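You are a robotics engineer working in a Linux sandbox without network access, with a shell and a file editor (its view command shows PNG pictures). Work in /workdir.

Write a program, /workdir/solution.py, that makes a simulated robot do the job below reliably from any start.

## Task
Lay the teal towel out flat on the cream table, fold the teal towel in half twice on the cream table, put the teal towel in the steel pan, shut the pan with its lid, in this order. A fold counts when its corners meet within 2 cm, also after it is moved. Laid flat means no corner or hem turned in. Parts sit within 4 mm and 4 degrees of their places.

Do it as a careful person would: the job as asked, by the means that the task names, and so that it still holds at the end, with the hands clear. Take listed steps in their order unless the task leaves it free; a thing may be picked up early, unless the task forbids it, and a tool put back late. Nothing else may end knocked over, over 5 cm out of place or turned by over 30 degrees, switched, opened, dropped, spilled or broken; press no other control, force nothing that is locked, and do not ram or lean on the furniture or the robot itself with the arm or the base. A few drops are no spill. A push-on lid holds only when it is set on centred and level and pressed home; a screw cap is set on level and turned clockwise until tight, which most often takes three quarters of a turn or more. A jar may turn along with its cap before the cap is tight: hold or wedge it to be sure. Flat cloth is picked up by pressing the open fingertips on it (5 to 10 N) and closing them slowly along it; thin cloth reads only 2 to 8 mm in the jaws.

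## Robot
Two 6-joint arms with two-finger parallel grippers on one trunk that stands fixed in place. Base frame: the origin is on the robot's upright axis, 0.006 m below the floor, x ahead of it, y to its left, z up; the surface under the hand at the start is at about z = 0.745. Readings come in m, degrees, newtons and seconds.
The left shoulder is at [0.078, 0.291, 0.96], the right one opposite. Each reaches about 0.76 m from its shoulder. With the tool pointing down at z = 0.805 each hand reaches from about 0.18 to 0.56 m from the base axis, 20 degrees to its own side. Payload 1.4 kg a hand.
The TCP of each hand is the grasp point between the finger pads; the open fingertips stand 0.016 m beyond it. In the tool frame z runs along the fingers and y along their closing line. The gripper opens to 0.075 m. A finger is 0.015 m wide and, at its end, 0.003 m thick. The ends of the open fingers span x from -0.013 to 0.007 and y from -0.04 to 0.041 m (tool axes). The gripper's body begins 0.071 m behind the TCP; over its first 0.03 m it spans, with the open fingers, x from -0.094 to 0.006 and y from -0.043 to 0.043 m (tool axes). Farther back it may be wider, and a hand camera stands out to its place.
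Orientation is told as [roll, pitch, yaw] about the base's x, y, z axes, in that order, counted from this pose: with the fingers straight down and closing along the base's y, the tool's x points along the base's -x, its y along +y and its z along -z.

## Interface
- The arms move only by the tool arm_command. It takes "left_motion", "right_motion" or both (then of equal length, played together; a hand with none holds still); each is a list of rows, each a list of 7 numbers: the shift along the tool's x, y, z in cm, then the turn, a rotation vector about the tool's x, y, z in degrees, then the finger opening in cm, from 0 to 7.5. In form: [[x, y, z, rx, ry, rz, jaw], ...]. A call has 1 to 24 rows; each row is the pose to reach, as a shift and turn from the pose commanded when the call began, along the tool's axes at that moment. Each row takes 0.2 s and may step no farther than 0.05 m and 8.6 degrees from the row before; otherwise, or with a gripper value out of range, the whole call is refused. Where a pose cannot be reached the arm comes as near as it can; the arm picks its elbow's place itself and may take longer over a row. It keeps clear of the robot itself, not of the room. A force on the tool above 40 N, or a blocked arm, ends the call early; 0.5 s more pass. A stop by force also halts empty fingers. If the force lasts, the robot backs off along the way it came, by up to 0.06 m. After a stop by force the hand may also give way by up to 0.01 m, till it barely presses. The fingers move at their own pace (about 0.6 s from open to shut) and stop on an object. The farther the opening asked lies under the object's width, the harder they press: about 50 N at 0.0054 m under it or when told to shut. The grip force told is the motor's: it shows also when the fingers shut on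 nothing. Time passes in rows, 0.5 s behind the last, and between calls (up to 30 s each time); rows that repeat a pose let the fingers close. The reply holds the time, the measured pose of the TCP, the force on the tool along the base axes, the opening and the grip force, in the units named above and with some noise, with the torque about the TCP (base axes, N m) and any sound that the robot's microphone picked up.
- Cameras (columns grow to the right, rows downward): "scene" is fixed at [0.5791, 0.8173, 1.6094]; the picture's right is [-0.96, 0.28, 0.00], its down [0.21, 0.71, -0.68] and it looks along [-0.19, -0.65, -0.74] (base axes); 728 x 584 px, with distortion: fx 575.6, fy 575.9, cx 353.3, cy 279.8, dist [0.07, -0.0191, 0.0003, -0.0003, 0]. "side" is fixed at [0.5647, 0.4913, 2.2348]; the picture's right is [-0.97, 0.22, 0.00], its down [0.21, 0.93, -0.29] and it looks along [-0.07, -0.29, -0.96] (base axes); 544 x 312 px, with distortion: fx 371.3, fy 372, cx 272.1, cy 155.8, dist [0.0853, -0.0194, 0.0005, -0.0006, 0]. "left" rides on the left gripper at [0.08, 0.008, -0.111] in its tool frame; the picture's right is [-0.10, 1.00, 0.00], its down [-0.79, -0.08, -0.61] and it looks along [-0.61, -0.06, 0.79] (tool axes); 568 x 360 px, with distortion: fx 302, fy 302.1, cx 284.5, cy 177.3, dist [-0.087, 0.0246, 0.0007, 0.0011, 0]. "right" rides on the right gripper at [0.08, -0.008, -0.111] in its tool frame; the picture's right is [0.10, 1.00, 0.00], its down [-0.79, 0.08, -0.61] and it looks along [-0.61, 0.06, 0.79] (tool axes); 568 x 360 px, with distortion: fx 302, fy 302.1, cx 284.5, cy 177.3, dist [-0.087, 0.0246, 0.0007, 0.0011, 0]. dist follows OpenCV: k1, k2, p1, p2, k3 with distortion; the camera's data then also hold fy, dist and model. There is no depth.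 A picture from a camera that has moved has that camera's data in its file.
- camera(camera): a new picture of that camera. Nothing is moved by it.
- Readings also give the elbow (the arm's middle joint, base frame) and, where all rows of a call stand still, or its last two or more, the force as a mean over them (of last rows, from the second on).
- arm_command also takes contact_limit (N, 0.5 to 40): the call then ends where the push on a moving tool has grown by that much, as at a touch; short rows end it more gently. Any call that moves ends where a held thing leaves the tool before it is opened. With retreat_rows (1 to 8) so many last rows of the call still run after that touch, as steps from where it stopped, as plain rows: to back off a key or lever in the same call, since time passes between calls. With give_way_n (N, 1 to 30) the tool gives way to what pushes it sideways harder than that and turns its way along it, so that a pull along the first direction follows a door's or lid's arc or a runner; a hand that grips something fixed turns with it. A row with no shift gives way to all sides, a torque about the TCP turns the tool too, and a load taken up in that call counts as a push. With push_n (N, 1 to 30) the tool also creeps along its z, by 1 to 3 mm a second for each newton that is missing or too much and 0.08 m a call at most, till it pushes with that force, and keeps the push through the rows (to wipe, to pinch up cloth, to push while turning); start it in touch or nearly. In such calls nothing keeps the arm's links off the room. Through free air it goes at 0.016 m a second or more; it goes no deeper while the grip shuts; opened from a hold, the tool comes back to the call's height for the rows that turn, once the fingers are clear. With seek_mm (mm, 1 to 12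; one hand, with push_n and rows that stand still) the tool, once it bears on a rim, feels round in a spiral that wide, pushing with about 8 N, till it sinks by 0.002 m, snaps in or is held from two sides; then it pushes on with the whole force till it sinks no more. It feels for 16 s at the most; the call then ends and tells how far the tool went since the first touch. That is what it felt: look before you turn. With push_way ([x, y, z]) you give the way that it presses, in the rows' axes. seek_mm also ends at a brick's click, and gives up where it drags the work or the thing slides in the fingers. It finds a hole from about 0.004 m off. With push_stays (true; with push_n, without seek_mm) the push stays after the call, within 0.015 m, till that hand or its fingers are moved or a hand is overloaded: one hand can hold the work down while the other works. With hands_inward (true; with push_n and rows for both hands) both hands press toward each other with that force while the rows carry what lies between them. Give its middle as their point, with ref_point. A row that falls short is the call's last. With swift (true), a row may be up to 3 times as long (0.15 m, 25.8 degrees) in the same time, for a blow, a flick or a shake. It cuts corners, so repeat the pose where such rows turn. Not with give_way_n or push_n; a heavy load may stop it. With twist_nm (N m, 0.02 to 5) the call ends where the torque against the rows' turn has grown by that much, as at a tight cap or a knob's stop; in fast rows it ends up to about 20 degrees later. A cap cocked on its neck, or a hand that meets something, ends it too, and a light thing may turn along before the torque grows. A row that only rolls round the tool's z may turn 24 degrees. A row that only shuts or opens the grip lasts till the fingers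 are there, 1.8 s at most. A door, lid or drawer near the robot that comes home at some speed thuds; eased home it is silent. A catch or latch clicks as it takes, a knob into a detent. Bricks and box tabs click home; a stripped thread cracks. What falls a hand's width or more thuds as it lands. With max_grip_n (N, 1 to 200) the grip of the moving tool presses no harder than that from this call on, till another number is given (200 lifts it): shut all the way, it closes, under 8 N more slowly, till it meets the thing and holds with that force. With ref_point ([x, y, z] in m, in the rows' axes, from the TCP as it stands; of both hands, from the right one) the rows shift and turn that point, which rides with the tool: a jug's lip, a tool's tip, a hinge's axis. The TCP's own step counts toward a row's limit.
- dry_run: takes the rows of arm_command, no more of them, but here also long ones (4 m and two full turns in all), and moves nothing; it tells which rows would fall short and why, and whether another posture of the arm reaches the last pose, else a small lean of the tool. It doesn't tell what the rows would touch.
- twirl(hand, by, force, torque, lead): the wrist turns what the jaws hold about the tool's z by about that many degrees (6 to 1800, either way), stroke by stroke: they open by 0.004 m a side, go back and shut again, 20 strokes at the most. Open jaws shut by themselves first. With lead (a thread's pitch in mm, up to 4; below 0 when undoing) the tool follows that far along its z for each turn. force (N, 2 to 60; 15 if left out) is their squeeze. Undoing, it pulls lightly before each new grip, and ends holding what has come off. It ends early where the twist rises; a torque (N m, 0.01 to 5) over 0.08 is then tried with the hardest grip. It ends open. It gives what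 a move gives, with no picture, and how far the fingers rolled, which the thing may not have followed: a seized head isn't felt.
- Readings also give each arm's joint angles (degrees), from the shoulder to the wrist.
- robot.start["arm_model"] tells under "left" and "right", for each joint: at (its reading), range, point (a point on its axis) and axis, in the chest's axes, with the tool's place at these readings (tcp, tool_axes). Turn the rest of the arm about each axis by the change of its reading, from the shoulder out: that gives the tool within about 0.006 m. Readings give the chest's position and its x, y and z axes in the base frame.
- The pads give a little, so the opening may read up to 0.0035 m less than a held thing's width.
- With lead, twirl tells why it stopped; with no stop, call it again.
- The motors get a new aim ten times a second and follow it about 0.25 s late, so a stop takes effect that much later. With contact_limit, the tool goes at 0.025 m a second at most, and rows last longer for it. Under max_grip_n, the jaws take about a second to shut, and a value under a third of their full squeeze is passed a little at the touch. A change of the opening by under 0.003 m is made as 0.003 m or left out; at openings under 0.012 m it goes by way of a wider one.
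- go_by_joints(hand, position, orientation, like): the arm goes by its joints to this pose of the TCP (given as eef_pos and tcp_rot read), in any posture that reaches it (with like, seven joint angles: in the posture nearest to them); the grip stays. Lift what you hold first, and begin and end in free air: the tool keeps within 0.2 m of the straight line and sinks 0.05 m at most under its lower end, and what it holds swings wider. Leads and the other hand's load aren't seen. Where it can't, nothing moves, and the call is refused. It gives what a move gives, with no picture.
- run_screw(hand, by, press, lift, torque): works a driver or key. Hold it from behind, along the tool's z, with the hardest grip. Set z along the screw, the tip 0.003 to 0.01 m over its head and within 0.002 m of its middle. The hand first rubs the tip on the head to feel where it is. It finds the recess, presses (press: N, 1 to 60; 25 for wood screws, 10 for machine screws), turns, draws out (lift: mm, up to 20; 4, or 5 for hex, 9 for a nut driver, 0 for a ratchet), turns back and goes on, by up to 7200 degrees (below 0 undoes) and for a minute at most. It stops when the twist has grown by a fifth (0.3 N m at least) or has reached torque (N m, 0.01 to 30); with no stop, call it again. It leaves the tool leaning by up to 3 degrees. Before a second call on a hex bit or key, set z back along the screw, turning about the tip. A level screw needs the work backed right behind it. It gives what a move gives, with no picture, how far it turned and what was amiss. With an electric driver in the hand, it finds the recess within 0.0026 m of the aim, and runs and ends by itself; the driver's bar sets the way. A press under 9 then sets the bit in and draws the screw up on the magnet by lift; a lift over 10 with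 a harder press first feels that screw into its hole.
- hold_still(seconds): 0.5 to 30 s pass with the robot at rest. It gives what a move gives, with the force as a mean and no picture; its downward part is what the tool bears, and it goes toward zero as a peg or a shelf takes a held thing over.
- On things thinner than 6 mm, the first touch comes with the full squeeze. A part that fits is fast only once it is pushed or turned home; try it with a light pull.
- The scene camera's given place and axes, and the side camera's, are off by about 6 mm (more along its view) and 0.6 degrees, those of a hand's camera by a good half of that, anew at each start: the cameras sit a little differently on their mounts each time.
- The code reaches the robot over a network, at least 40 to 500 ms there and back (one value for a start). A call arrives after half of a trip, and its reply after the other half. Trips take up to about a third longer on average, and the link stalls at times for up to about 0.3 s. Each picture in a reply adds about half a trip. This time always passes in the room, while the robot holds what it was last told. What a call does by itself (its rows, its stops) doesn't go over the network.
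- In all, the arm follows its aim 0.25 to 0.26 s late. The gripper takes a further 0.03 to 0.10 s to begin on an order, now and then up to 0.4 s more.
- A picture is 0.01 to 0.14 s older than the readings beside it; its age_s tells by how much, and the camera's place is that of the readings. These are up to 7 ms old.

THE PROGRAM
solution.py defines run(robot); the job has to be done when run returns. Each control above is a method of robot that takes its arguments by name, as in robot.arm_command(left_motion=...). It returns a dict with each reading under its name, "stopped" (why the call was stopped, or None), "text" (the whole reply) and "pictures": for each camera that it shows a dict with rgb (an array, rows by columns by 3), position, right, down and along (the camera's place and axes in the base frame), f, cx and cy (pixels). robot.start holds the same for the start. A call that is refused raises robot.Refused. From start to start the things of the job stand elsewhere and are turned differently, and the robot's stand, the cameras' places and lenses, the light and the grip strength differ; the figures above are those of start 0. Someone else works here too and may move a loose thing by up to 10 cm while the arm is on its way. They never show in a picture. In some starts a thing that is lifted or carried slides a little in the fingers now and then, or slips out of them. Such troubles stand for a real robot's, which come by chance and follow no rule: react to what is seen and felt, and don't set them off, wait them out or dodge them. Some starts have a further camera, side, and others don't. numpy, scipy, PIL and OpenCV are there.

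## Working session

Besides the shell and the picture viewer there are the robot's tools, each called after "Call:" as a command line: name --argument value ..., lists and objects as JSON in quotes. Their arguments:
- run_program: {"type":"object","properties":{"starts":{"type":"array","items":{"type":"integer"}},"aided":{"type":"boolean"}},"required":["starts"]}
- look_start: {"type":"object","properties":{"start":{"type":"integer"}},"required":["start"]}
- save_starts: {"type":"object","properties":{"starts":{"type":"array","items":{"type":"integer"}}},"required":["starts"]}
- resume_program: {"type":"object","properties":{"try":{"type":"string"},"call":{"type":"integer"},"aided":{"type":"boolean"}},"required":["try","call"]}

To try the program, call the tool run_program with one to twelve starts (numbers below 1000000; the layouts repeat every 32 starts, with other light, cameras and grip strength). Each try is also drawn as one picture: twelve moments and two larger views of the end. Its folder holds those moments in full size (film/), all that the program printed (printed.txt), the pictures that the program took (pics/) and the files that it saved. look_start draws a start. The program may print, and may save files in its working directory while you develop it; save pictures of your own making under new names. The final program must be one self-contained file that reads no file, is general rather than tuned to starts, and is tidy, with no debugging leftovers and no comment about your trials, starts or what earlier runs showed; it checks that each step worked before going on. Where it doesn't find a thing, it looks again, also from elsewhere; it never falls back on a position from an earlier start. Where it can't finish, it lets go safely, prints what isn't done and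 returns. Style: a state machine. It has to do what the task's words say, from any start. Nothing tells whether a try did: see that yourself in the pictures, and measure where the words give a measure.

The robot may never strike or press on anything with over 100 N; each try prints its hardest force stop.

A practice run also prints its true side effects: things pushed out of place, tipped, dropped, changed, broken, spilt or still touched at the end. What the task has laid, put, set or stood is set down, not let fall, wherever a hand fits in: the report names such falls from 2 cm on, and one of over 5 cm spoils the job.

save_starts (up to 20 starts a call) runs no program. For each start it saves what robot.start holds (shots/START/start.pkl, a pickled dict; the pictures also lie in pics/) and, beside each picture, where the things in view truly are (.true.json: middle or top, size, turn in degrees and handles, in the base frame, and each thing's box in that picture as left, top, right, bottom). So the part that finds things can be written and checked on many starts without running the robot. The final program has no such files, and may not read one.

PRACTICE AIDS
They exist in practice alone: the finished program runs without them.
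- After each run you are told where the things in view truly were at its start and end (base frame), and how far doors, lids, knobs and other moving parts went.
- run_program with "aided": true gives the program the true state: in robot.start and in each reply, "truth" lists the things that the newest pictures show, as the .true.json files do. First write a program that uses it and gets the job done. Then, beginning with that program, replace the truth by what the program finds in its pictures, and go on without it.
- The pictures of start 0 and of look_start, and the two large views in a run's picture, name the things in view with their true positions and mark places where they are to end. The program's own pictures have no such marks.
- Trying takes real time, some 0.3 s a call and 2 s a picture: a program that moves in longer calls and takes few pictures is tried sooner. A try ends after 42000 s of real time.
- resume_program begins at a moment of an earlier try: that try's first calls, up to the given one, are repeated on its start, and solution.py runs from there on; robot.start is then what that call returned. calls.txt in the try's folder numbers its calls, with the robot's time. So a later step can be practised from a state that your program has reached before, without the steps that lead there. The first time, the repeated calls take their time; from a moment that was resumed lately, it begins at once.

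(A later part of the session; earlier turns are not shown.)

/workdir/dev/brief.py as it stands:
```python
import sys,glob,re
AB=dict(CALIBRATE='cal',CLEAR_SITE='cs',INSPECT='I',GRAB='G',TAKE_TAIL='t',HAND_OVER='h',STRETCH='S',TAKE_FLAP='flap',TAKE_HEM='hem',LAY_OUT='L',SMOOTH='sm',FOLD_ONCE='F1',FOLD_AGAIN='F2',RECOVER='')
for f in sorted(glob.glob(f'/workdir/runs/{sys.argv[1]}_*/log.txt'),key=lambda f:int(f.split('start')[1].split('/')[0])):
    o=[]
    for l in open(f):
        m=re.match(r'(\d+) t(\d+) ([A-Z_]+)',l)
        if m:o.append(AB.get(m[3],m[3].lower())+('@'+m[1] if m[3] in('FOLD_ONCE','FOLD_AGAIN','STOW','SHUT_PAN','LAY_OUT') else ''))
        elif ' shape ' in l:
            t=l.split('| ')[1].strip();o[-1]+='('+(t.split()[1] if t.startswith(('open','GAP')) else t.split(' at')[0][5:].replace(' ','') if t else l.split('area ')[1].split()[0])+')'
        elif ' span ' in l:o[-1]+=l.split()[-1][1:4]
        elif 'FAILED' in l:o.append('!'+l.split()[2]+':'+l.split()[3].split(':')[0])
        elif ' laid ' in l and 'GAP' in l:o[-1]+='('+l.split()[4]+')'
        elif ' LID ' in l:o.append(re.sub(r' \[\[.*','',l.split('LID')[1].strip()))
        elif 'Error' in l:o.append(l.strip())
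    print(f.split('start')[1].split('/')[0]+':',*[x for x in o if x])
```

```bash
cd /workdir; cat src/75_lid.py src/32_table.py; sed -n 1,45p src/30_rigid.py
```

```text
# ---------------------------------------------------------------- handling the lid

@dataclass
class LidMove:
    """One hand takes the lid by its knob with this grip and sets it down at the goal."""
    cost: float
    hand: str
    grip: Pose
    goal: Pose


class Lid:
    """Moving the lid about the table and onto the pan."""

    KNOB_HEIGHT, LIP_HEIGHT, LOW, HIGH = 0.032, 0.008, 0.023, 0.085
    KNOB_WIDTHS = (0.022, 0.036)

    def __init__(self, body, scene, hands):
        self.body, self.scene, self.hands = body, scene, hands
        self.held = None        # the lid's pose in the hand
        self.taken_from = None  # where it lay when it was picked up

    def knob_pose(self, place, yaw, lean):
        return Pose(place.p + UP * self.KNOB_HEIGHT, tool_axes(place.yaw + yaw * DEG, lean * DEG))

    def grips(self, place):
        """How awkward each grip (hand, yaw on the lid, lean; in degrees) is that can be made at a place."""
        found = {}
        for hand, yaw, lean in itertools.product(HANDS, range(0, 360, 15), range(0, 49, 8)):
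            pose = self.knob_pose(place, yaw, lean)
            if (all(self.body.reaches(hand, pose.shifted(UP * rise), 5 * DEG) for rise in (-0.01, 0.04))
                    and self.scene.gap_to_things(pose, JAW_OPEN, ["pan"]) > 0.008):
                sway, roll = np.abs(posture_for(hand, pose)[4:])
                found[hand, yaw, lean] = lean * DEG + 0.5 * sway + 0.1 * roll
        return found

    def plan(self, place, goal, here, there):
        """The easiest move between two places with these grips; a half turn of the lid makes no difference."""
        moves = [(cost + there[hand, (yaw + flip) % 360, lean] + 0.1 * abs(wrap(goal.yaw + flip * DEG - place.yaw)),
                  hand, yaw, lean, flip)
                 for (hand, yaw, lean), cost in here.items() for flip in (0, 180) if (hand, (yaw + flip) % 360, lean) in there]
        if not moves:
            return None
        cost, hand, yaw, lean, flip = min(moves)
        return LidMove(cost, hand, self.knob_pose(place, yaw, lean), level_pose(goal.p, goal.p[2], goal.yaw + flip * DEG))

    def plan_parking(self, site, towel):
        """A move that takes the lid away from the site; None if it is as well placed as it can be."""
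        scene, lid = self.scene, self.scene.places["lid"]
        centre, size, angle = cv2.minAreaRect((1000 * towel.cells).astype(np.float32))
        heap = (level_pose(np.array(centre) / 1000, 0, angle * DEG), np.array(size) / 2000)

        def costs(centres, twist):
            rim = centres[:, None] + border((0, 0), lid.yaw + twist, OUTER_HALF)
            to_site, to_edge = outside(site, TOWEL_HALF, rim).min(axis=1), -outside(scene.table, TABLE_HALF, rim).max(axis=1)
            lacks = [(4, 0.025 - to_site), (1, 0.11 - to_site), (1.5, 0.015 - to_edge), (10, -0.04 - to_edge),
                     (0.05, length(centres - lid.p[:2])), (0.3, length(centres - SHOULDER["left"][:2]) - 0.43)]
            free = np.minimum(outside(*heap, rim), outside(scene.places["pan"], OUTER_HALF, rim)).min(axis=1) > 0.01
            return sum(weight * np.maximum(lack, 0) for weight, lack in lacks) + 0.02 * abs(twist), free

        grid = plan_grid(SHOULDER["left"], 0, 0.64, 0.015).reshape(-1, 2)
        grid = grid[(length(grid - SHOULDER["left"][:2]) < 0.62) & (outside(scene.table, TABLE_HALF, grid) < -0.07)]
        options = []
        for twist in np.arange(-90, 90, 7.5) * DEG:
            cost, free = costs(grid, twist)
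            options += [(value, *point, twist) for value, point in zip(cost[free], grid[free])]
        as_it_is, here = costs(lid.p[None, :2], 0.0)[0][0], self.grips(lid)
        for cost, x, y, twist in sorted(options)[:160:4]:
            if cost > as_it_is - 0.035:
                break
            goal = level_pose((x, y), scene.table_z, lid.yaw + twist)
            move = self.plan(lid, goal, here, self.grips(goal))
            if move:
                return move
        return None

    def seat(self):
        """Where the lid is when it shuts the pan."""
        return self.scene.places["pan"].shifted(UP * (FRAMES["pan"].height - self.LIP_HEIGHT))

    def plan_to_pan(self):
        lid = self.scene.places["lid"]
        return self.plan(lid, self.seat(), self.grips(lid), self.grips(self.seat()))

    def plan_relay(self):
        """A move to between the hands, which leaves the lid turned as the next move wants it."""
        scene, lid, seat = self.scene, self.scene.places["lid"], self.seat()
        centres = plan_grid((0.45, 0.05), 0, 0.3, 0.01).reshape(-1, 2)
        here, on_pan = self.grips(lid), self.grips(seat)
        options = []
        for yaw in seat.yaw + np.arange(0, 180, 15) * DEG:
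            rim = centres[:, None] + border((0, 0), yaw, OUTER_HALF)
            free = centres[(outside(seat, OUTER_HALF, centres) > 0.21) & (centres[:, 0] > 0.36)
                           & (outside(scene.table, TABLE_HALF, rim).max(axis=1) < 0)]
            goal = level_pose(free[length(free - [0.3, -0.02]).argmin()], scene.table_z, yaw)
            there = self.grips(goal)
            first, second = self.plan(lid, goal, here, there), self.plan(goal, seat, there, on_pan)
            if first:
                options.append((first.cost + 3 * (second.cost if second else 10), first))
        if not options:
            raise StepFailed("the lid is out of reach")
        return min(options, key=lambda option: option[0])[1]

    def look_from_above(self, hand, grip, name, place):
        """A thing's place as seen from just above a grip on it, where the arm errs as it will at the grip."""
        body, known = self.body, self.scene.places[name]
        above = body.reaching_pose(hand, grip.to_base(TIP) + UP * 0.1, grip.axes)
        body.travel({hand: posture_for(hand, above), OTHER[hand]: rest_posture(OTHER[hand], 40 * DEG)}, JAW_OPEN)
        if not self.scene.locate(name, [body.look(hand)]):
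            self.scene.find(name)
            body.go_to(hand, above)
        seen = self.scene.places[name]
        if length(seen.p - known.p) > 0.02:
            raise StepFailed(f"the {name} has been moved")
        return level_pose(seen.p, place.p[2], place.yaw + wrap(seen.yaw - place.yaw, np.pi))

    def grasp(self, hand, grip):
        body = self.body
        body.sink(hand, grip, 0.065, (0.045, 0.025, 0.01, 0.0))
        body.play({hand: [(None, 0.035), (None, 0.0), (None, 0.0)]}, max_grip_n=50)
        if not self.KNOB_WIDTHS[0] < body.opening(hand) < self.KNOB_WIDTHS[1]:
            self.release(hand)
            raise StepFailed("the fingers missed the lid's knob")

    def take(self, move):
        """Grip the knob and lift the lid a little."""
        body, hand, known = self.body, move.hand, self.scene.places["lid"]
        lid = self.look_from_above(hand, move.grip, "lid", known)
        self.grasp(hand, move.grip.shifted(lid.p - known.p))
        self.held, self.taken_from = body.pose(hand).inverse() @ lid, lid
        self.held.p[1] = 0.0
        self.hands.guide({hand: [body.aimed_pose(hand).shifted(UP * self.LOW)]}, 0.3)

    def check_hold(self, hand):
        """See by the hand's camera whether the lid has turned in the fingers."""
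        picture, pose = self.body.look(hand), self.body.pose(hand)
        guess = pose @ self.held
        fits = [refine_place([picture], "lid", guess @ level_pose((0, 0), 0, twist * DEG), (14, 8, 4, 3), free=True)
                for twist in (0, -7, 7)]
        place, share = max(fits, key=lambda fit: fit[1])
        dbg_lid("in_hand", place, share, guess)
        if share > self.scene.LIKELY:
            self.held = self.held @ level_pose((0, 0), 0, wrap(place.yaw - guess.yaw))

    def swing(self, hand, goal, height):
        """Carry the lid level to over the goal, at that height over the table."""
        body, grip = self.body, self.held.inverse()
        start = body.aimed_pose(hand) @ self.held
        ends = [posture_for(hand, place @ grip) for place in (start, goal)]
        rough = (ends[1][0] - ends[1][5]) - (ends[0][0] - ends[0][5])
        twist = rough + wrap(goal.yaw - start.yaw - rough)
        poses = []
        for share in np.linspace(0, 1, 12):
            pose = level_pose(start.p + share * (goal.p - start.p), self.scene.table_z + height, start.yaw + share * twist) @ grip
            outward = unit(at_height(pose.p - SHOULDER[hand], 0))
            detours = (pose.shifted(outward * way) for way in sorted(np.arange(-0.1, 0.2, 0.01), key=abs))
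            poses.append(next((p for p in detours if body.reaches(hand, p)), pose))
        self.hands.guide({hand: poses}, 0.5)

    def release(self, hand):
        body = self.body
        body.play({hand: [(None, body.opening(hand) + 0.006), (None, 0.06), (None, 0.06)]})
        for rise in (0.05, 0.06):
            pose = body.aimed_pose(hand)
            body.move({hand: [(body.reaching_pose(hand, pose.to_base(TIP) + UP * rise, pose.axes), None)]}, 0.4)

    def set_down(self, hand, goal, height):
        self.swing(hand, goal, height)
        self.scene.places["lid"] = goal
        self.body.play({hand: [(goal.shifted(-0.003 * UP) @ self.held.inverse(), None)]}, 0.15)
        self.release(hand)

    def shift(self, move):
        """Move the lid to another place on the table."""
        self.take(move)
        self.set_down(move.hand, move.goal, self.LOW)

    def put_back(self, hand):
        if self.held is not None:
            self.set_down(hand, self.taken_from, self.HIGH)

    def lies_on_table(self):
        """Whether the lid is seen beside the pan, near its last place."""
        scene, centre = self.scene, self.scene.places["lid"].p
        if not scene.locate("lid", [scene.view(scene.nearer_hand(centre), centre, 0.45)]):
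            return False
        lid = scene.places["lid"]
        return outside(scene.places["pan"], OUTER_HALF, border(lid.p, lid.yaw, OUTER_HALF)).min() > -0.01

    def knob_over_pan(self):
        """The knob's place if the lid lies on the pan or leans on it, else None."""
        pan = self.scene.places["pan"]
        pictures = self.scene.tour("right", [(self.seat().p, 3)]) + [self.scene.view("right", pan.p, 0.45)]
        knob = find_knob(pictures, pan.p, pan.p[2] + np.arange(0.03, 0.115, 0.005))
        return knob if knob is not None and knob[2] > pan.p[2] + 0.048 else None

    def take_off(self, knob, spot):
        """Take a lid that lies askew to this spot of the table, which sets it level."""
        body, hand = self.body, "right"
        grip = body.reaching_pose(hand, knob - 0.018 * UP, tool_axes(bearing(knob - SHOULDER[hand])))
        body.go_to(hand, grip.shifted(0.1 * UP), JAW_OPEN)
        self.grasp(hand, grip)
        self.held, self.taken_from = None, None
        high = self.scene.table_z + 0.15
        self.hands.carry({hand: [at_height(knob, high), at_height(spot, high), at_height(spot, self.scene.table_z + 0.014)]}, 0.3)
        self.scene.places["lid"] = level_pose(spot, self.scene.table_z, 0)
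        self.release(hand)

    def bear_down(self, hand, force, strokes):
        """Push the lid down through strokes (x, y, twist); gives the height at which it ends."""
        pose = self.body.aimed_pose(hand)
        rows = [(pose @ self.held @ level_pose((x, y), 0, twist) @ self.held.inverse(), None) for x, y, twist in strokes]
        self.body.play({hand: rows}, 0.1, push_n=force, push_way=(-pose.axes[2]).tolist())
        if not self.body.holds(hand):
            raise StepFailed("the lid slipped out of the fingers")
        return self.body.pose(hand).p[2]

    def rest(self, hand, place):
        """Set the lid on the pan's rim, over that place; gives the height at which it rests."""
        self.body.sink(hand, place @ self.held.inverse(), None, self.LIP_HEIGHT + np.array([0.012, 0.004, -0.004]))
        return self.bear_down(hand, 3, [(0, 0, 0)] * 7)

    def slide_home(self, hand, seat, way, on_rim):
        """From short of its seat, rub the lid sideways until its lip sinks between the long walls; then slide it along."""
        self.hands.ease_off(hand, on_rim + 0.012)
        sunk = on_rim - self.rest(hand, seat @ level_pose((0, -way * 0.016), 0, 0))
        for beat in (3, 4, 5, 6):
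            if sunk < 0.003:
                sunk = on_rim - self.bear_down(hand, 3, [((0.011 + 0.002 * beat) * np.sin(phase), 0, beat * DEG * np.sin(beat * phase))
                                                         for phase in np.arange(1, 17) * np.pi / 8])
                dbg_rel("rub", sunk, seat)
        for step in range(12):
            if sunk < 0.0063:
                sunk = on_rim - self.bear_down(hand, 3, [(0.002 * (-1) ** step, way * 0.002, 0), (0, way * 0.004, 0)])
        dbg_rel("slid", sunk, seat)
        strain = (self.body.aimed_pose(hand).p - self.body.pose(hand).p) @ seat.axes
        self.bear_down(hand, 15, [(*-strain[:2], 0)] * 6)
        sunk = on_rim - self.bear_down(hand, 3, [(0, 0, 0)] * 6)
        dbg_rel("pressed", sunk, seat)
        return 0.0065 < sunk < 0.013

    def shut(self, move):
        """Rest the lid askew on the pan to feel the height of the rim, then work it in until it is lower by its lip."""
        hand = move.hand
        seat = self.look_from_above(hand, move.goal @ self.scene.places["lid"].inverse() @ move.grip, "pan", move.goal)
        self.take(move)
        if self.scene.has_moved("pan"):
            raise StepFailed("the pan has been moved")
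        self.swing(hand, seat, self.HIGH)
        on_rim = self.rest(hand, max((seat @ level_pose((0, 0), 0, twist * DEG) for twist in (-12, 12)),
                                     key=lambda place: slack(posture_for(hand, place @ self.held.inverse()))))
        self.check_hold(hand)
        if not any(self.slide_home(hand, seat, way, on_rim) for way in (1, -1, 1, -1)):
            raise StepFailed("the lid didn't sink into the pan")
        self.release(hand)


# ---------------------------------------------------------------- finding the table and a place to work

TOWEL_HALF = np.array([0.15, 0.225])


def table_votes(picture, points, places):
    """For each point: 1 if the picture shows the table's colour there, -1 if another, 0 if it can't tell."""
    covered = cv2.dilate(picture.hidden | picture.towel, disc(4))
    pixels = picture.project(points)
    for name, place in places.items():
        corners = place.to_base(np.vstack([box_corners(box) for box in SOLIDS[name]]))
        if picture.camera.from_base(corners)[:, 2].min() > 0.05:
            cv2.fillConvexPoly(covered, cv2.convexHull(picture.project(corners).astype(np.int32)), 1)
    seen = sample(covered, pixels, 1.0) == 0
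    beside = seen & (np.min([outside(place, OUTER_HALF, points) for place in places.values()], axis=0) < 0.06)
    if beside.sum() < 20:
        return np.zeros(seen.shape)
    colour = np.log(sample(picture.smooth, pixels) + 4)
    colour -= np.median(colour[beside], axis=0)
    return seen * np.where((colour.mean(axis=-1) > -0.7) & (np.ptp(colour, axis=-1) < 0.12), 1.0, -1.0)


def find_table(pictures, places):
    """The rectangle that covers most of the table's colour; far off, where a wall may look alike, it counts little."""
    z = places["lid"].p[2]
    grid = plan_grid((0.4, 0), 0, 1.0, 0.0125)
    votes = np.clip(sum(table_votes(picture, at_height(grid, z), places) for picture in pictures), -2, 2)
    votes[(votes < 0) & np.all(np.abs(grid) < DECK[1, :2] + 0.03, axis=-1)] = 0
    middle = (places["lid"].p + places["pan"].p) / 2
    behind = (grid - middle[:2]) @ leftward(unit(places["pan"].p - middle)) > 0.1
    cells, weights = grid[votes != 0], (votes * np.where(behind & (votes > 0), 0.02, 1))[votes != 0]
    cell, best = 0.005, (-np.inf, None)
    for angle in bearing(places["lid"].p - middle) + np.arange(-140, -40) * DEG:
        frame = level_pose(middle, z, angle)
        counts, steps, _ = np.histogram2d(*frame.from_base(at_height(cells, z))[:, :2].T,
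                                          np.arange(-1.2, 1.2, cell), weights=weights)
        _, top, _, (column, row) = cv2.minMaxLoc(cv2.blur(counts, (2 * TABLE_HALF[::-1] / cell).round().astype(int).tolist()))
        if top > best[0]:
            best = (top, level_pose(frame.to_base([steps[row], steps[column], 0]), z, angle))
    return best[1]


def choose_site(table, pan):
    """Where to spread the towel (x across it, y along it): in easy reach, clear of the pan, with room for the lid."""
    centres = plan_grid((0.45, 0.05), 0, 0.3, 0.01)[:, 24:42].reshape(-1, 2)
    best = (np.inf, None)
    for yaw in np.arange(-40, 41, 5) * DEG:
        rim = centres[:, None] + np.vstack([border((0, 0), yaw, TOWEL_HALF), border((0, 0), yaw, TOWEL_HALF / 2)[::4]])
        to_pan, to_edge = outside(pan, OUTER_HALF, rim).min(axis=1), -outside(table, TABLE_HALF, rim).max(axis=1)
        to_lid = TABLE_HALF[1] - 2 * OUTER_HALF[0] - table.from_base(at_height(rim, 0))[..., 1].max(axis=1)
        lacks = [(10, 0.03 - to_pan), (1, 0.06 - to_pan), (10, 0.015 - to_edge), (2, 0.04 - to_edge),
                 (4, 0.03 - to_lid), (0.7, 0.08 - to_lid), (5, 0.265 - rim[..., 0].min(axis=1)),
                 (0.3, centres[:, 0] - 0.42), (0.3, np.abs(centres[:, 1] - 0.02))]
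        for hand in HANDS:
            hem = centres + SIDE[hand] * TOWEL_HALF[1] * leftward(heading(yaw))
            lacks.append((2, length(hem - SHOULDER[hand][:2]) - 0.43))
        cost = sum(weight * np.maximum(lack, 0) for weight, lack in lacks) + 0.2 * abs(yaw)
        if cost.min() < best[0]:
            best = (cost.min(), level_pose(centres[cost.argmin()], table.p[2], yaw))
    return best[1]


# ---------------------------------------------------------------- finding the lid and the pan

@dataclass(frozen=True)
class Frame:
    """The rectangle by which a thing is seen: half sides and height over the thing's foot."""
    half: tuple
    height: float
    dark_line: bool

    def points(self, count=24):
        """Points along the sides, and the direction of the side at each."""
        corners = at_height(rectangle([0, 0], 0, self.half), self.height)
        sides = np.roll(corners, -1, axis=0) - corners
        share = np.linspace(0.04, 0.96, count)[None, :, None]
        return (corners[:, None] + share * sides[:, None]).reshape(-1, 3), np.repeat(unit(sides), count, axis=0)


FRAMES = {"lid": Frame((0.107, 0.142), 0.0025, True), "pan": Frame((0.1103, 0.1453), 0.060, False)}
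PAN_FLOOR = Frame((0.109, 0.144), 0.003, False)
OUTER_HALF = np.array([0.115, 0.150])
TABLE_HALF = np.array([0.35, 0.64])
# Boxes that fill the things: the lid's glass and knob, and the pan's four walls.
SOLIDS = {"lid": np.array([[[-0.115, -0.150, 0], [0.115, 0.150, 0.01]], [[-0.014, -0.014, 0], [0.014, 0.014, 0.04]]]),
          "pan": np.array([[[0.110, -0.148, 0], [0.113, 0.148, 0.06]], [[-0.113, -0.148, 0], [-0.110, 0.148, 0.06]],
                           [[-0.113, 0.145, 0], [0.113, 0.148, 0.06]], [[-0.113, -0.148, 0], [0.113, -0.145, 0.06]]])}


def plan_grid(centre, angle, reach, cell):
    """A turned square of places on the table."""
    steps = np.arange(-reach, reach, cell)
    u = heading(angle)
    return np.asarray(centre)[:2] + steps[None, :, None] * u + steps[:, None, None] * leftward(u)


def side_scores(plan, half, dark_line):
    """For each cell as the middle: how well two sides along the rows show (half: in cells)."""
    before, after = np.roll(plan, 3 if dark_line else 1, axis=0), np.roll(plan, -3 if dark_line else -1, axis=0)
    if dark_line:
        line = (np.minimum(before, after) - plan) / 0.3
    else:
        along = np.abs(np.roll(plan, 1, axis=1) - np.roll(plan, -1, axis=1))
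        line = (np.abs(before - after) - 1.5 * along - 0.02) / 0.15
    line = cv2.dilate(np.nan_to_num(np.clip(line, 0, 1), nan=0.25), np.ones((2, 1), np.uint8))
```

```bash
cd /workdir; cat dev/t57.py; cat dev/t52.py; cat dev/t62.py; cat dev/show.py; python3 dev/brief.py 074 | cut -c1-700
```

```text
exec(open('/workdir/dev/t56.py').read())
S=[o for o in O if eval(sys.argv[1])];res=[];mode=sys.argv[2]
for o in S:
    p=pic(o);out,side=frame(o);h=o['z']+(.003 if mode=='notch' else .008 if len(o['T'])==2 else .018);T=o['T'][:,:2]
    try: c=Outline([p],h,T.mean(0),.12).corner(out+side,T.mean(0),.05);s=Stack(p,h,c,out,side)
    except StepFailed: continue
    if mode=='notch': o['m']=s.sticking_out(.15,.8);o['e']=np.ptp(np.array(o['m'])@side);o['g']=(T@side).max()-T[0]@side
    elif mode=='lat': o['m']=s.corners();o['e']=np.ptp(np.array(o['m'])@side);o['g']=(T[0]-T[1])@side
    else: o['m']=s.corners();o['e']=spread(o['m']);o['g']=spread(T)
    res.append(o)
G=np.array([[o['e'],o['g']] for o in res])*1000
for lo,hi in ((0,3),(3,6),(6,9),(9,12),(12,15),(15,18),(18,21),(21,25),(25,99)): print(lo,hi,':',*np.sort(G[(G[:,0]>=lo-.01)&(G[:,0]<hi-.01),1]).round().astype(int))
res.sort(key=lambda o:-abs(o['e']-max(0,o['g'])))
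mont([(f"{o['run'][1:].replace('start','')} {o['n']} {o['e']*1000:.0f}/{o['g']*1000:.0f}",crop(o,o['m'])[...,::-1].copy()) for o in res[:8]],'/workdir/dev/t.png',8,200)
import sys,glob,re
R=[]
for r in sys.argv[1:]:
  for f in sorted(glob.glob(f'/workdir/runs/{r}_*/log.txt')):
    s=f.split('start')[1].split('/')[0];L=open(f).read().split('\n')
    for i,l in enumerate(L):
        if re.match(r'\d+ t\d+ FOLD_AGAIN',l):
            o=[];t=''
            for m in L[i+1:i+14]:
                if ' tilts ' in m:t=m.split('tilts')[1].strip()
                elif 'held2' in m:o.append(m.split('held2')[1].replace(' ','').replace('[[',' ').replace('],[',' ').replace(']]',''))
                elif ' fold2 ' in m:x=m.split();o.append(f"{x[2][0]}{x[3]},{x[4]} y{x[6][:-1]} d{x[8]} o{float(x[-1])*1000:.1f}")
                elif 'FAILED' in m:o.append('!'+m.split()[3])
                elif ' shape ' in m:o.append(' '.join(m.split('| ')[1].split()[:2]));break
            R.append((t,f"{s:>2}@{l.split()[0]} "+' | '.join(o)))
for t,x in sorted(R,key=lambda r:r[0]):print(t.replace(' ',''),x)
exec(open('/workdir/dev/load.py').read())
__name__='x';exec(open('/workdir/dev/t40.py').read())
C={}
for d in rows:
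    if d['after'][1]>50 or d['t0']>15: continue
    run=f"{sys.argv[1]}_start{d['s']}";job,R=job_at(run,d['n'],C.get(run));C[run]=R;b=job.body
    X=lambda i:next((x for x in R.c[i][2].get('truth') or [] if 'towel' in x['name']),None)
    nd=[i for i in range(d['n0'],d['n']) if R.c[i][2].get('right_opening',1)<.02][-1];b.readings=R.c[nd][2];t=b.tip('right')
    w=d['e']*leftward(heading(d['yaw']));A=np.c_[heading(d['yaw']),w];g=lambda v:'%4d,%4d'%tuple(np.round(1000*(np.asarray(v)-t)[:2]@A))
    print(d['s'],d['hang'],d['end'],'d',d['depth'],'z',round((t[2]-job.scene.table_z)*1000),*[g(np.mean(X(i)['own_corners'],0))+' /'+g(X(i)['centre']) for i in (nd,d['n'])],d['off'])
exec(open('/workdir/dev/load.py').read())
# usage: show.py cols w run:from-to[:cam] ...
ims=[]
for a in sys.argv[3:]:
    a=a.split(':');C=calls(a[0].replace('_','_start'))
    for part in a[1].split(','):
        lo,hi=(part.split('-')*2)[:2]
        for n in range(int(lo),min(int(hi)+1,len(C))):
            for k,v in C[n][2]['pictures'].items():
                if len(a)>2 and k[0] not in a[2]:continue
                im=cv2.imdecode(v['rgb'],1)[...,::-1]
                if k=='scene' and len(a)>2 and 'z' in a[2]:
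                    p=Picture(k,dict(v,rgb=im[...,::-1]));lab,m=ndimage.label(p.towel)
                    if m:
                        r,c=np.nonzero(lab==np.bincount(lab.ravel())[1:].argmax()+1);w=max(130,np.ptp(c)//2+15,int(np.ptp(r)*.63)+15);h=int(w*.8)
                        im=np.pad(im,((300,300),(300,300),(0,0)));y=(r.min()+r.max())//2+300;x=(c.min()+c.max())//2+300;im=im[y-h:y+h,x-w:x+w]
                if k!='scene' and len(a)>2 and 'c' in a[2]:im=im[10:270,122:447]
                ims.append((f'{a[0]} {n}',np.ascontiguousarray(im)))
mont(ims,'/workdir/dev/t.png',int(sys.argv[1]),int(sys.argv[2]))
0: cal cs cs I(0.26) G t t S.48 flap L@165.35 I(0.92) sm I(0.95) hem L@226.37 I(0.99) F1@241 I([-12,-4,3][-1,-5,6]) F2@279 I(0.35) G t t S.45 h t S.48 flap L@475.38 I(0.98) sm I(1.0) hem !522:reaching_pose cs I(0.4) G t t S.52 flap L@637.38 I(1.0) F1@653 I([0,3,6][10,2,4]) F2@690 I(0.33) G t t S.38 h t
2: cal cs cs I(0.26) G t !97:reaching_pose cs I(0.39) G t t S.52 flap L@212.39 I(0.84) hem L@253.38 I(1.0) sm I(1.0) F1@279 I([-2,0,7][-2,1,5]) F2@316 I(17) stow@343 I(23) G t t S !488:guide cs I(0.37) G t t S.51 flap L@617.38 I(1.0) F1@634 I([-7,1,6][-11,2,4]) F2@671 I(15) stow@698 I(0.24) G t !857:reaching_pose cs I(0.35) G t t
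6: cal cs cs I(0.26) G t t S.48 flap L@165.36 I(0.95) sm I(1.0) F1@190 I([-15,2,5][-9,-2,6]) F2@228 I(28) stow@254 I(23) G t t S.41 h t S.50 flap L@460.34 I(0.97) sm I(1.0) hem L@524.37 I(0.99) sm I(1.0) F1@549 I([-2,2,6][0,3,5]) F2@587 I(0.34) G t t S.45 h t S.49 flap L@771.37 I(0.99) F1@787 I([-16,-4,5][8,-5,4]) G t S.42 h t S.44 h t S.42 h t
8: cal cs cs I(0.25) G t S.42 h t S.48 flap L@155.37 I(0.95) sm I(1.0) hem L@220 !221:guide cs I(0.28) G t t S.46 flap L@331.38 I(0.4) G t t S.38 h t S.41 h t S.44 h t S.44 cs I(0.27) G t t S.51 flap L@643.38 I(1.0) F1@659 I([-3,3,5][-22,5,5]) F2@696 !710:take_end I([-3,3,5][-20,-2,14]) F2@722 I(28) G t t S.51 flap L@843.37 I(1.0) F1@859 I([1,-4,5][5,-4,11]) G t
12: cal cs cs I(0.28) G t t S.51 flap L@150.39 I(1.0) F1@169 I([-8,-2,6][-3,2,6]) F2@204 I(0.34) G t t S.45 h t S.44 h t S.39 h t S.45 cs I(0.26) G t t S.47 flap L@528.37 I(1.0) sm I(1.0) F1@558 I([2,3,9][8,0,8]) F2@594 I(0.34) G t t S.48 flap L@736.36 I(0.99) F1@753 I([-13,-1,6][-2,1,6]) F2@789 I(26) stow@816 I(23) G t t S.51 flap L@962.38 I(0.99) sm I(1.0) F1@992
13: cal cs cs I(0.26) G t t S.49 flap L@149.38 I(0.93) sm I(0.99) hem L@218.38 I(1.0) sm I(1.0) F1@248 I([-1,-1,6][8,2,6]) G t S.48 flap L@365.38 I(0.92) sm I(0.96) hem L@420.39 I(1.0) F1@439 I([12,1,4][-6,5,2]) F2@476 I(21) stow@509 !575:cycle I(30) G t t S.45 h t S.51 flap L@732.38 I(1.0) F1@753 I([5,3,5][6,3,6]) G t S.50 flap L@869.38 I(1.0) F1@887 I([4,-1,6][3,1,7]) F2@925
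14: cal cs cs I(0.26) G t t S.48 flap L@170.38 I(1.0) F1@188 I([2,0,6][0,0,6]) F2@224 I(0.35) G t t !294:guide cs I(0.32) G t t !366:guide cs I(0.31) G t t S.49 flap L@500.39 I(0.73) hem L@540.36 I(0.82) hem L@577.38 I(1.0) sm I(1.0) G t t S.51 flap L@722.37 I(0.95) sm I(1.0) hem L@771.37 I(1.0) sm I(1.0) hem L@825.38 I(1.0) sm I(1.0) G t t S.39 h t S.48
16: cal cs !43:grasp cs cs I(0.25) G t t S.48 flap L@167.35 I(0.94) sm I(0.98) hem L@215.38 I(1.0) F1@231 I([6,-2,5][4,1,6]) F2@267 I(42) G t t S !371:guide cs I(0.29) G t t S.51 flap L@497.37 I(1.0) F1@513 I([4,-3,5][-2,-3,6]) F2@549 I(0.35) G t t S.51 flap L@681.37 I(1.0) F1@697 I([-3,0,6][-17,-2,17]) F2@734 I(15) stow@762 I(34) G t t S.46 flap L@1004.30 !1007:lay_out
21: cal cs cs I(0.26) G t t S.46 flap L@150.37 I(1.0) sm I(1.0) F1@176 I([11,3,4][5,4,6]) F2@212 !226:take_end I([11,3,4][6,2,5]) F2@238 I(21) stow@265 I(25) G t t !365:guide cs I(0.27) G t t S.41 h t S.41 h !497:guide cs I(0.29) G t t S.45 h t S.47 flap L@647.38 I(0.98) sm I(1.0) hem L@712.37 I(0.98) sm I(1.0) F1@737 I([-13,3,6][-12,4,8]) F2@774 I(0.34) G t t S.40 h t S.40
24: cal cs cs I(0.27) G t t S.48 flap L@173.36 I(1.0) F1@188 I([8,3,4][-6,3,5]) F2@223 I(0.36) G t S.44 h t S.51 flap L@356.38 I(1.0) F1@373 I([7,0,6][0,0,6]) F2@408 I(12) stow@434 I(0.25) G t S.51 flap L@540.39 I(1.0) F1@557 I([-5,5,4][9,1,5]) F2@592 I(0.34) G t t S.39 h t S.52 flap L@748.39 I(1.0) F1@765 I([5,0,5][-6,-4,4]) F2@801 I(33) stow@829 I(40) G t
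27: cal cs cs I(0.29) G t t S.50 flap L@152.36 I(0.96) sm I(1.0) F1@177 I([6,5,3][2,1,8]) F2@214 I(23) stow@240 I(34) G t t S.42 h t S.41 h t S.40 h t S.41 cs I([0,0,0][36,-14,10]) G t t S.46 flap L@654.34 I(0.93) sm I(0.97) hem L@736.38 I(1.0) sm I(1.0) F1@762 I([-8,5,8][9,5,6]) F2@799 I(0.33) G t t S.52 flap L@926.38 I(1.0) F1@943
31: cal cs cs I(0.27) G t t S.36 h t S.41 h t S.41 h t S.47 flap L@243.38 I(0.97) sm I(1.0) hem L@307.38 I(0.99) sm I(1.0) F1@333 I([5,5,3][2,4,6]) F2@369 I(20) stow@397 I(0.23) G t t S.50 flap !526:corner cs I(0.38) G t S.52 flap L@614.37 I(1.0) sm I(1.0) F1@640 I([7,3,5][2,1,6]) F2@675 !689:take_end I([7,3,5][1,1,6]) F2@701 I(37) G t t
```

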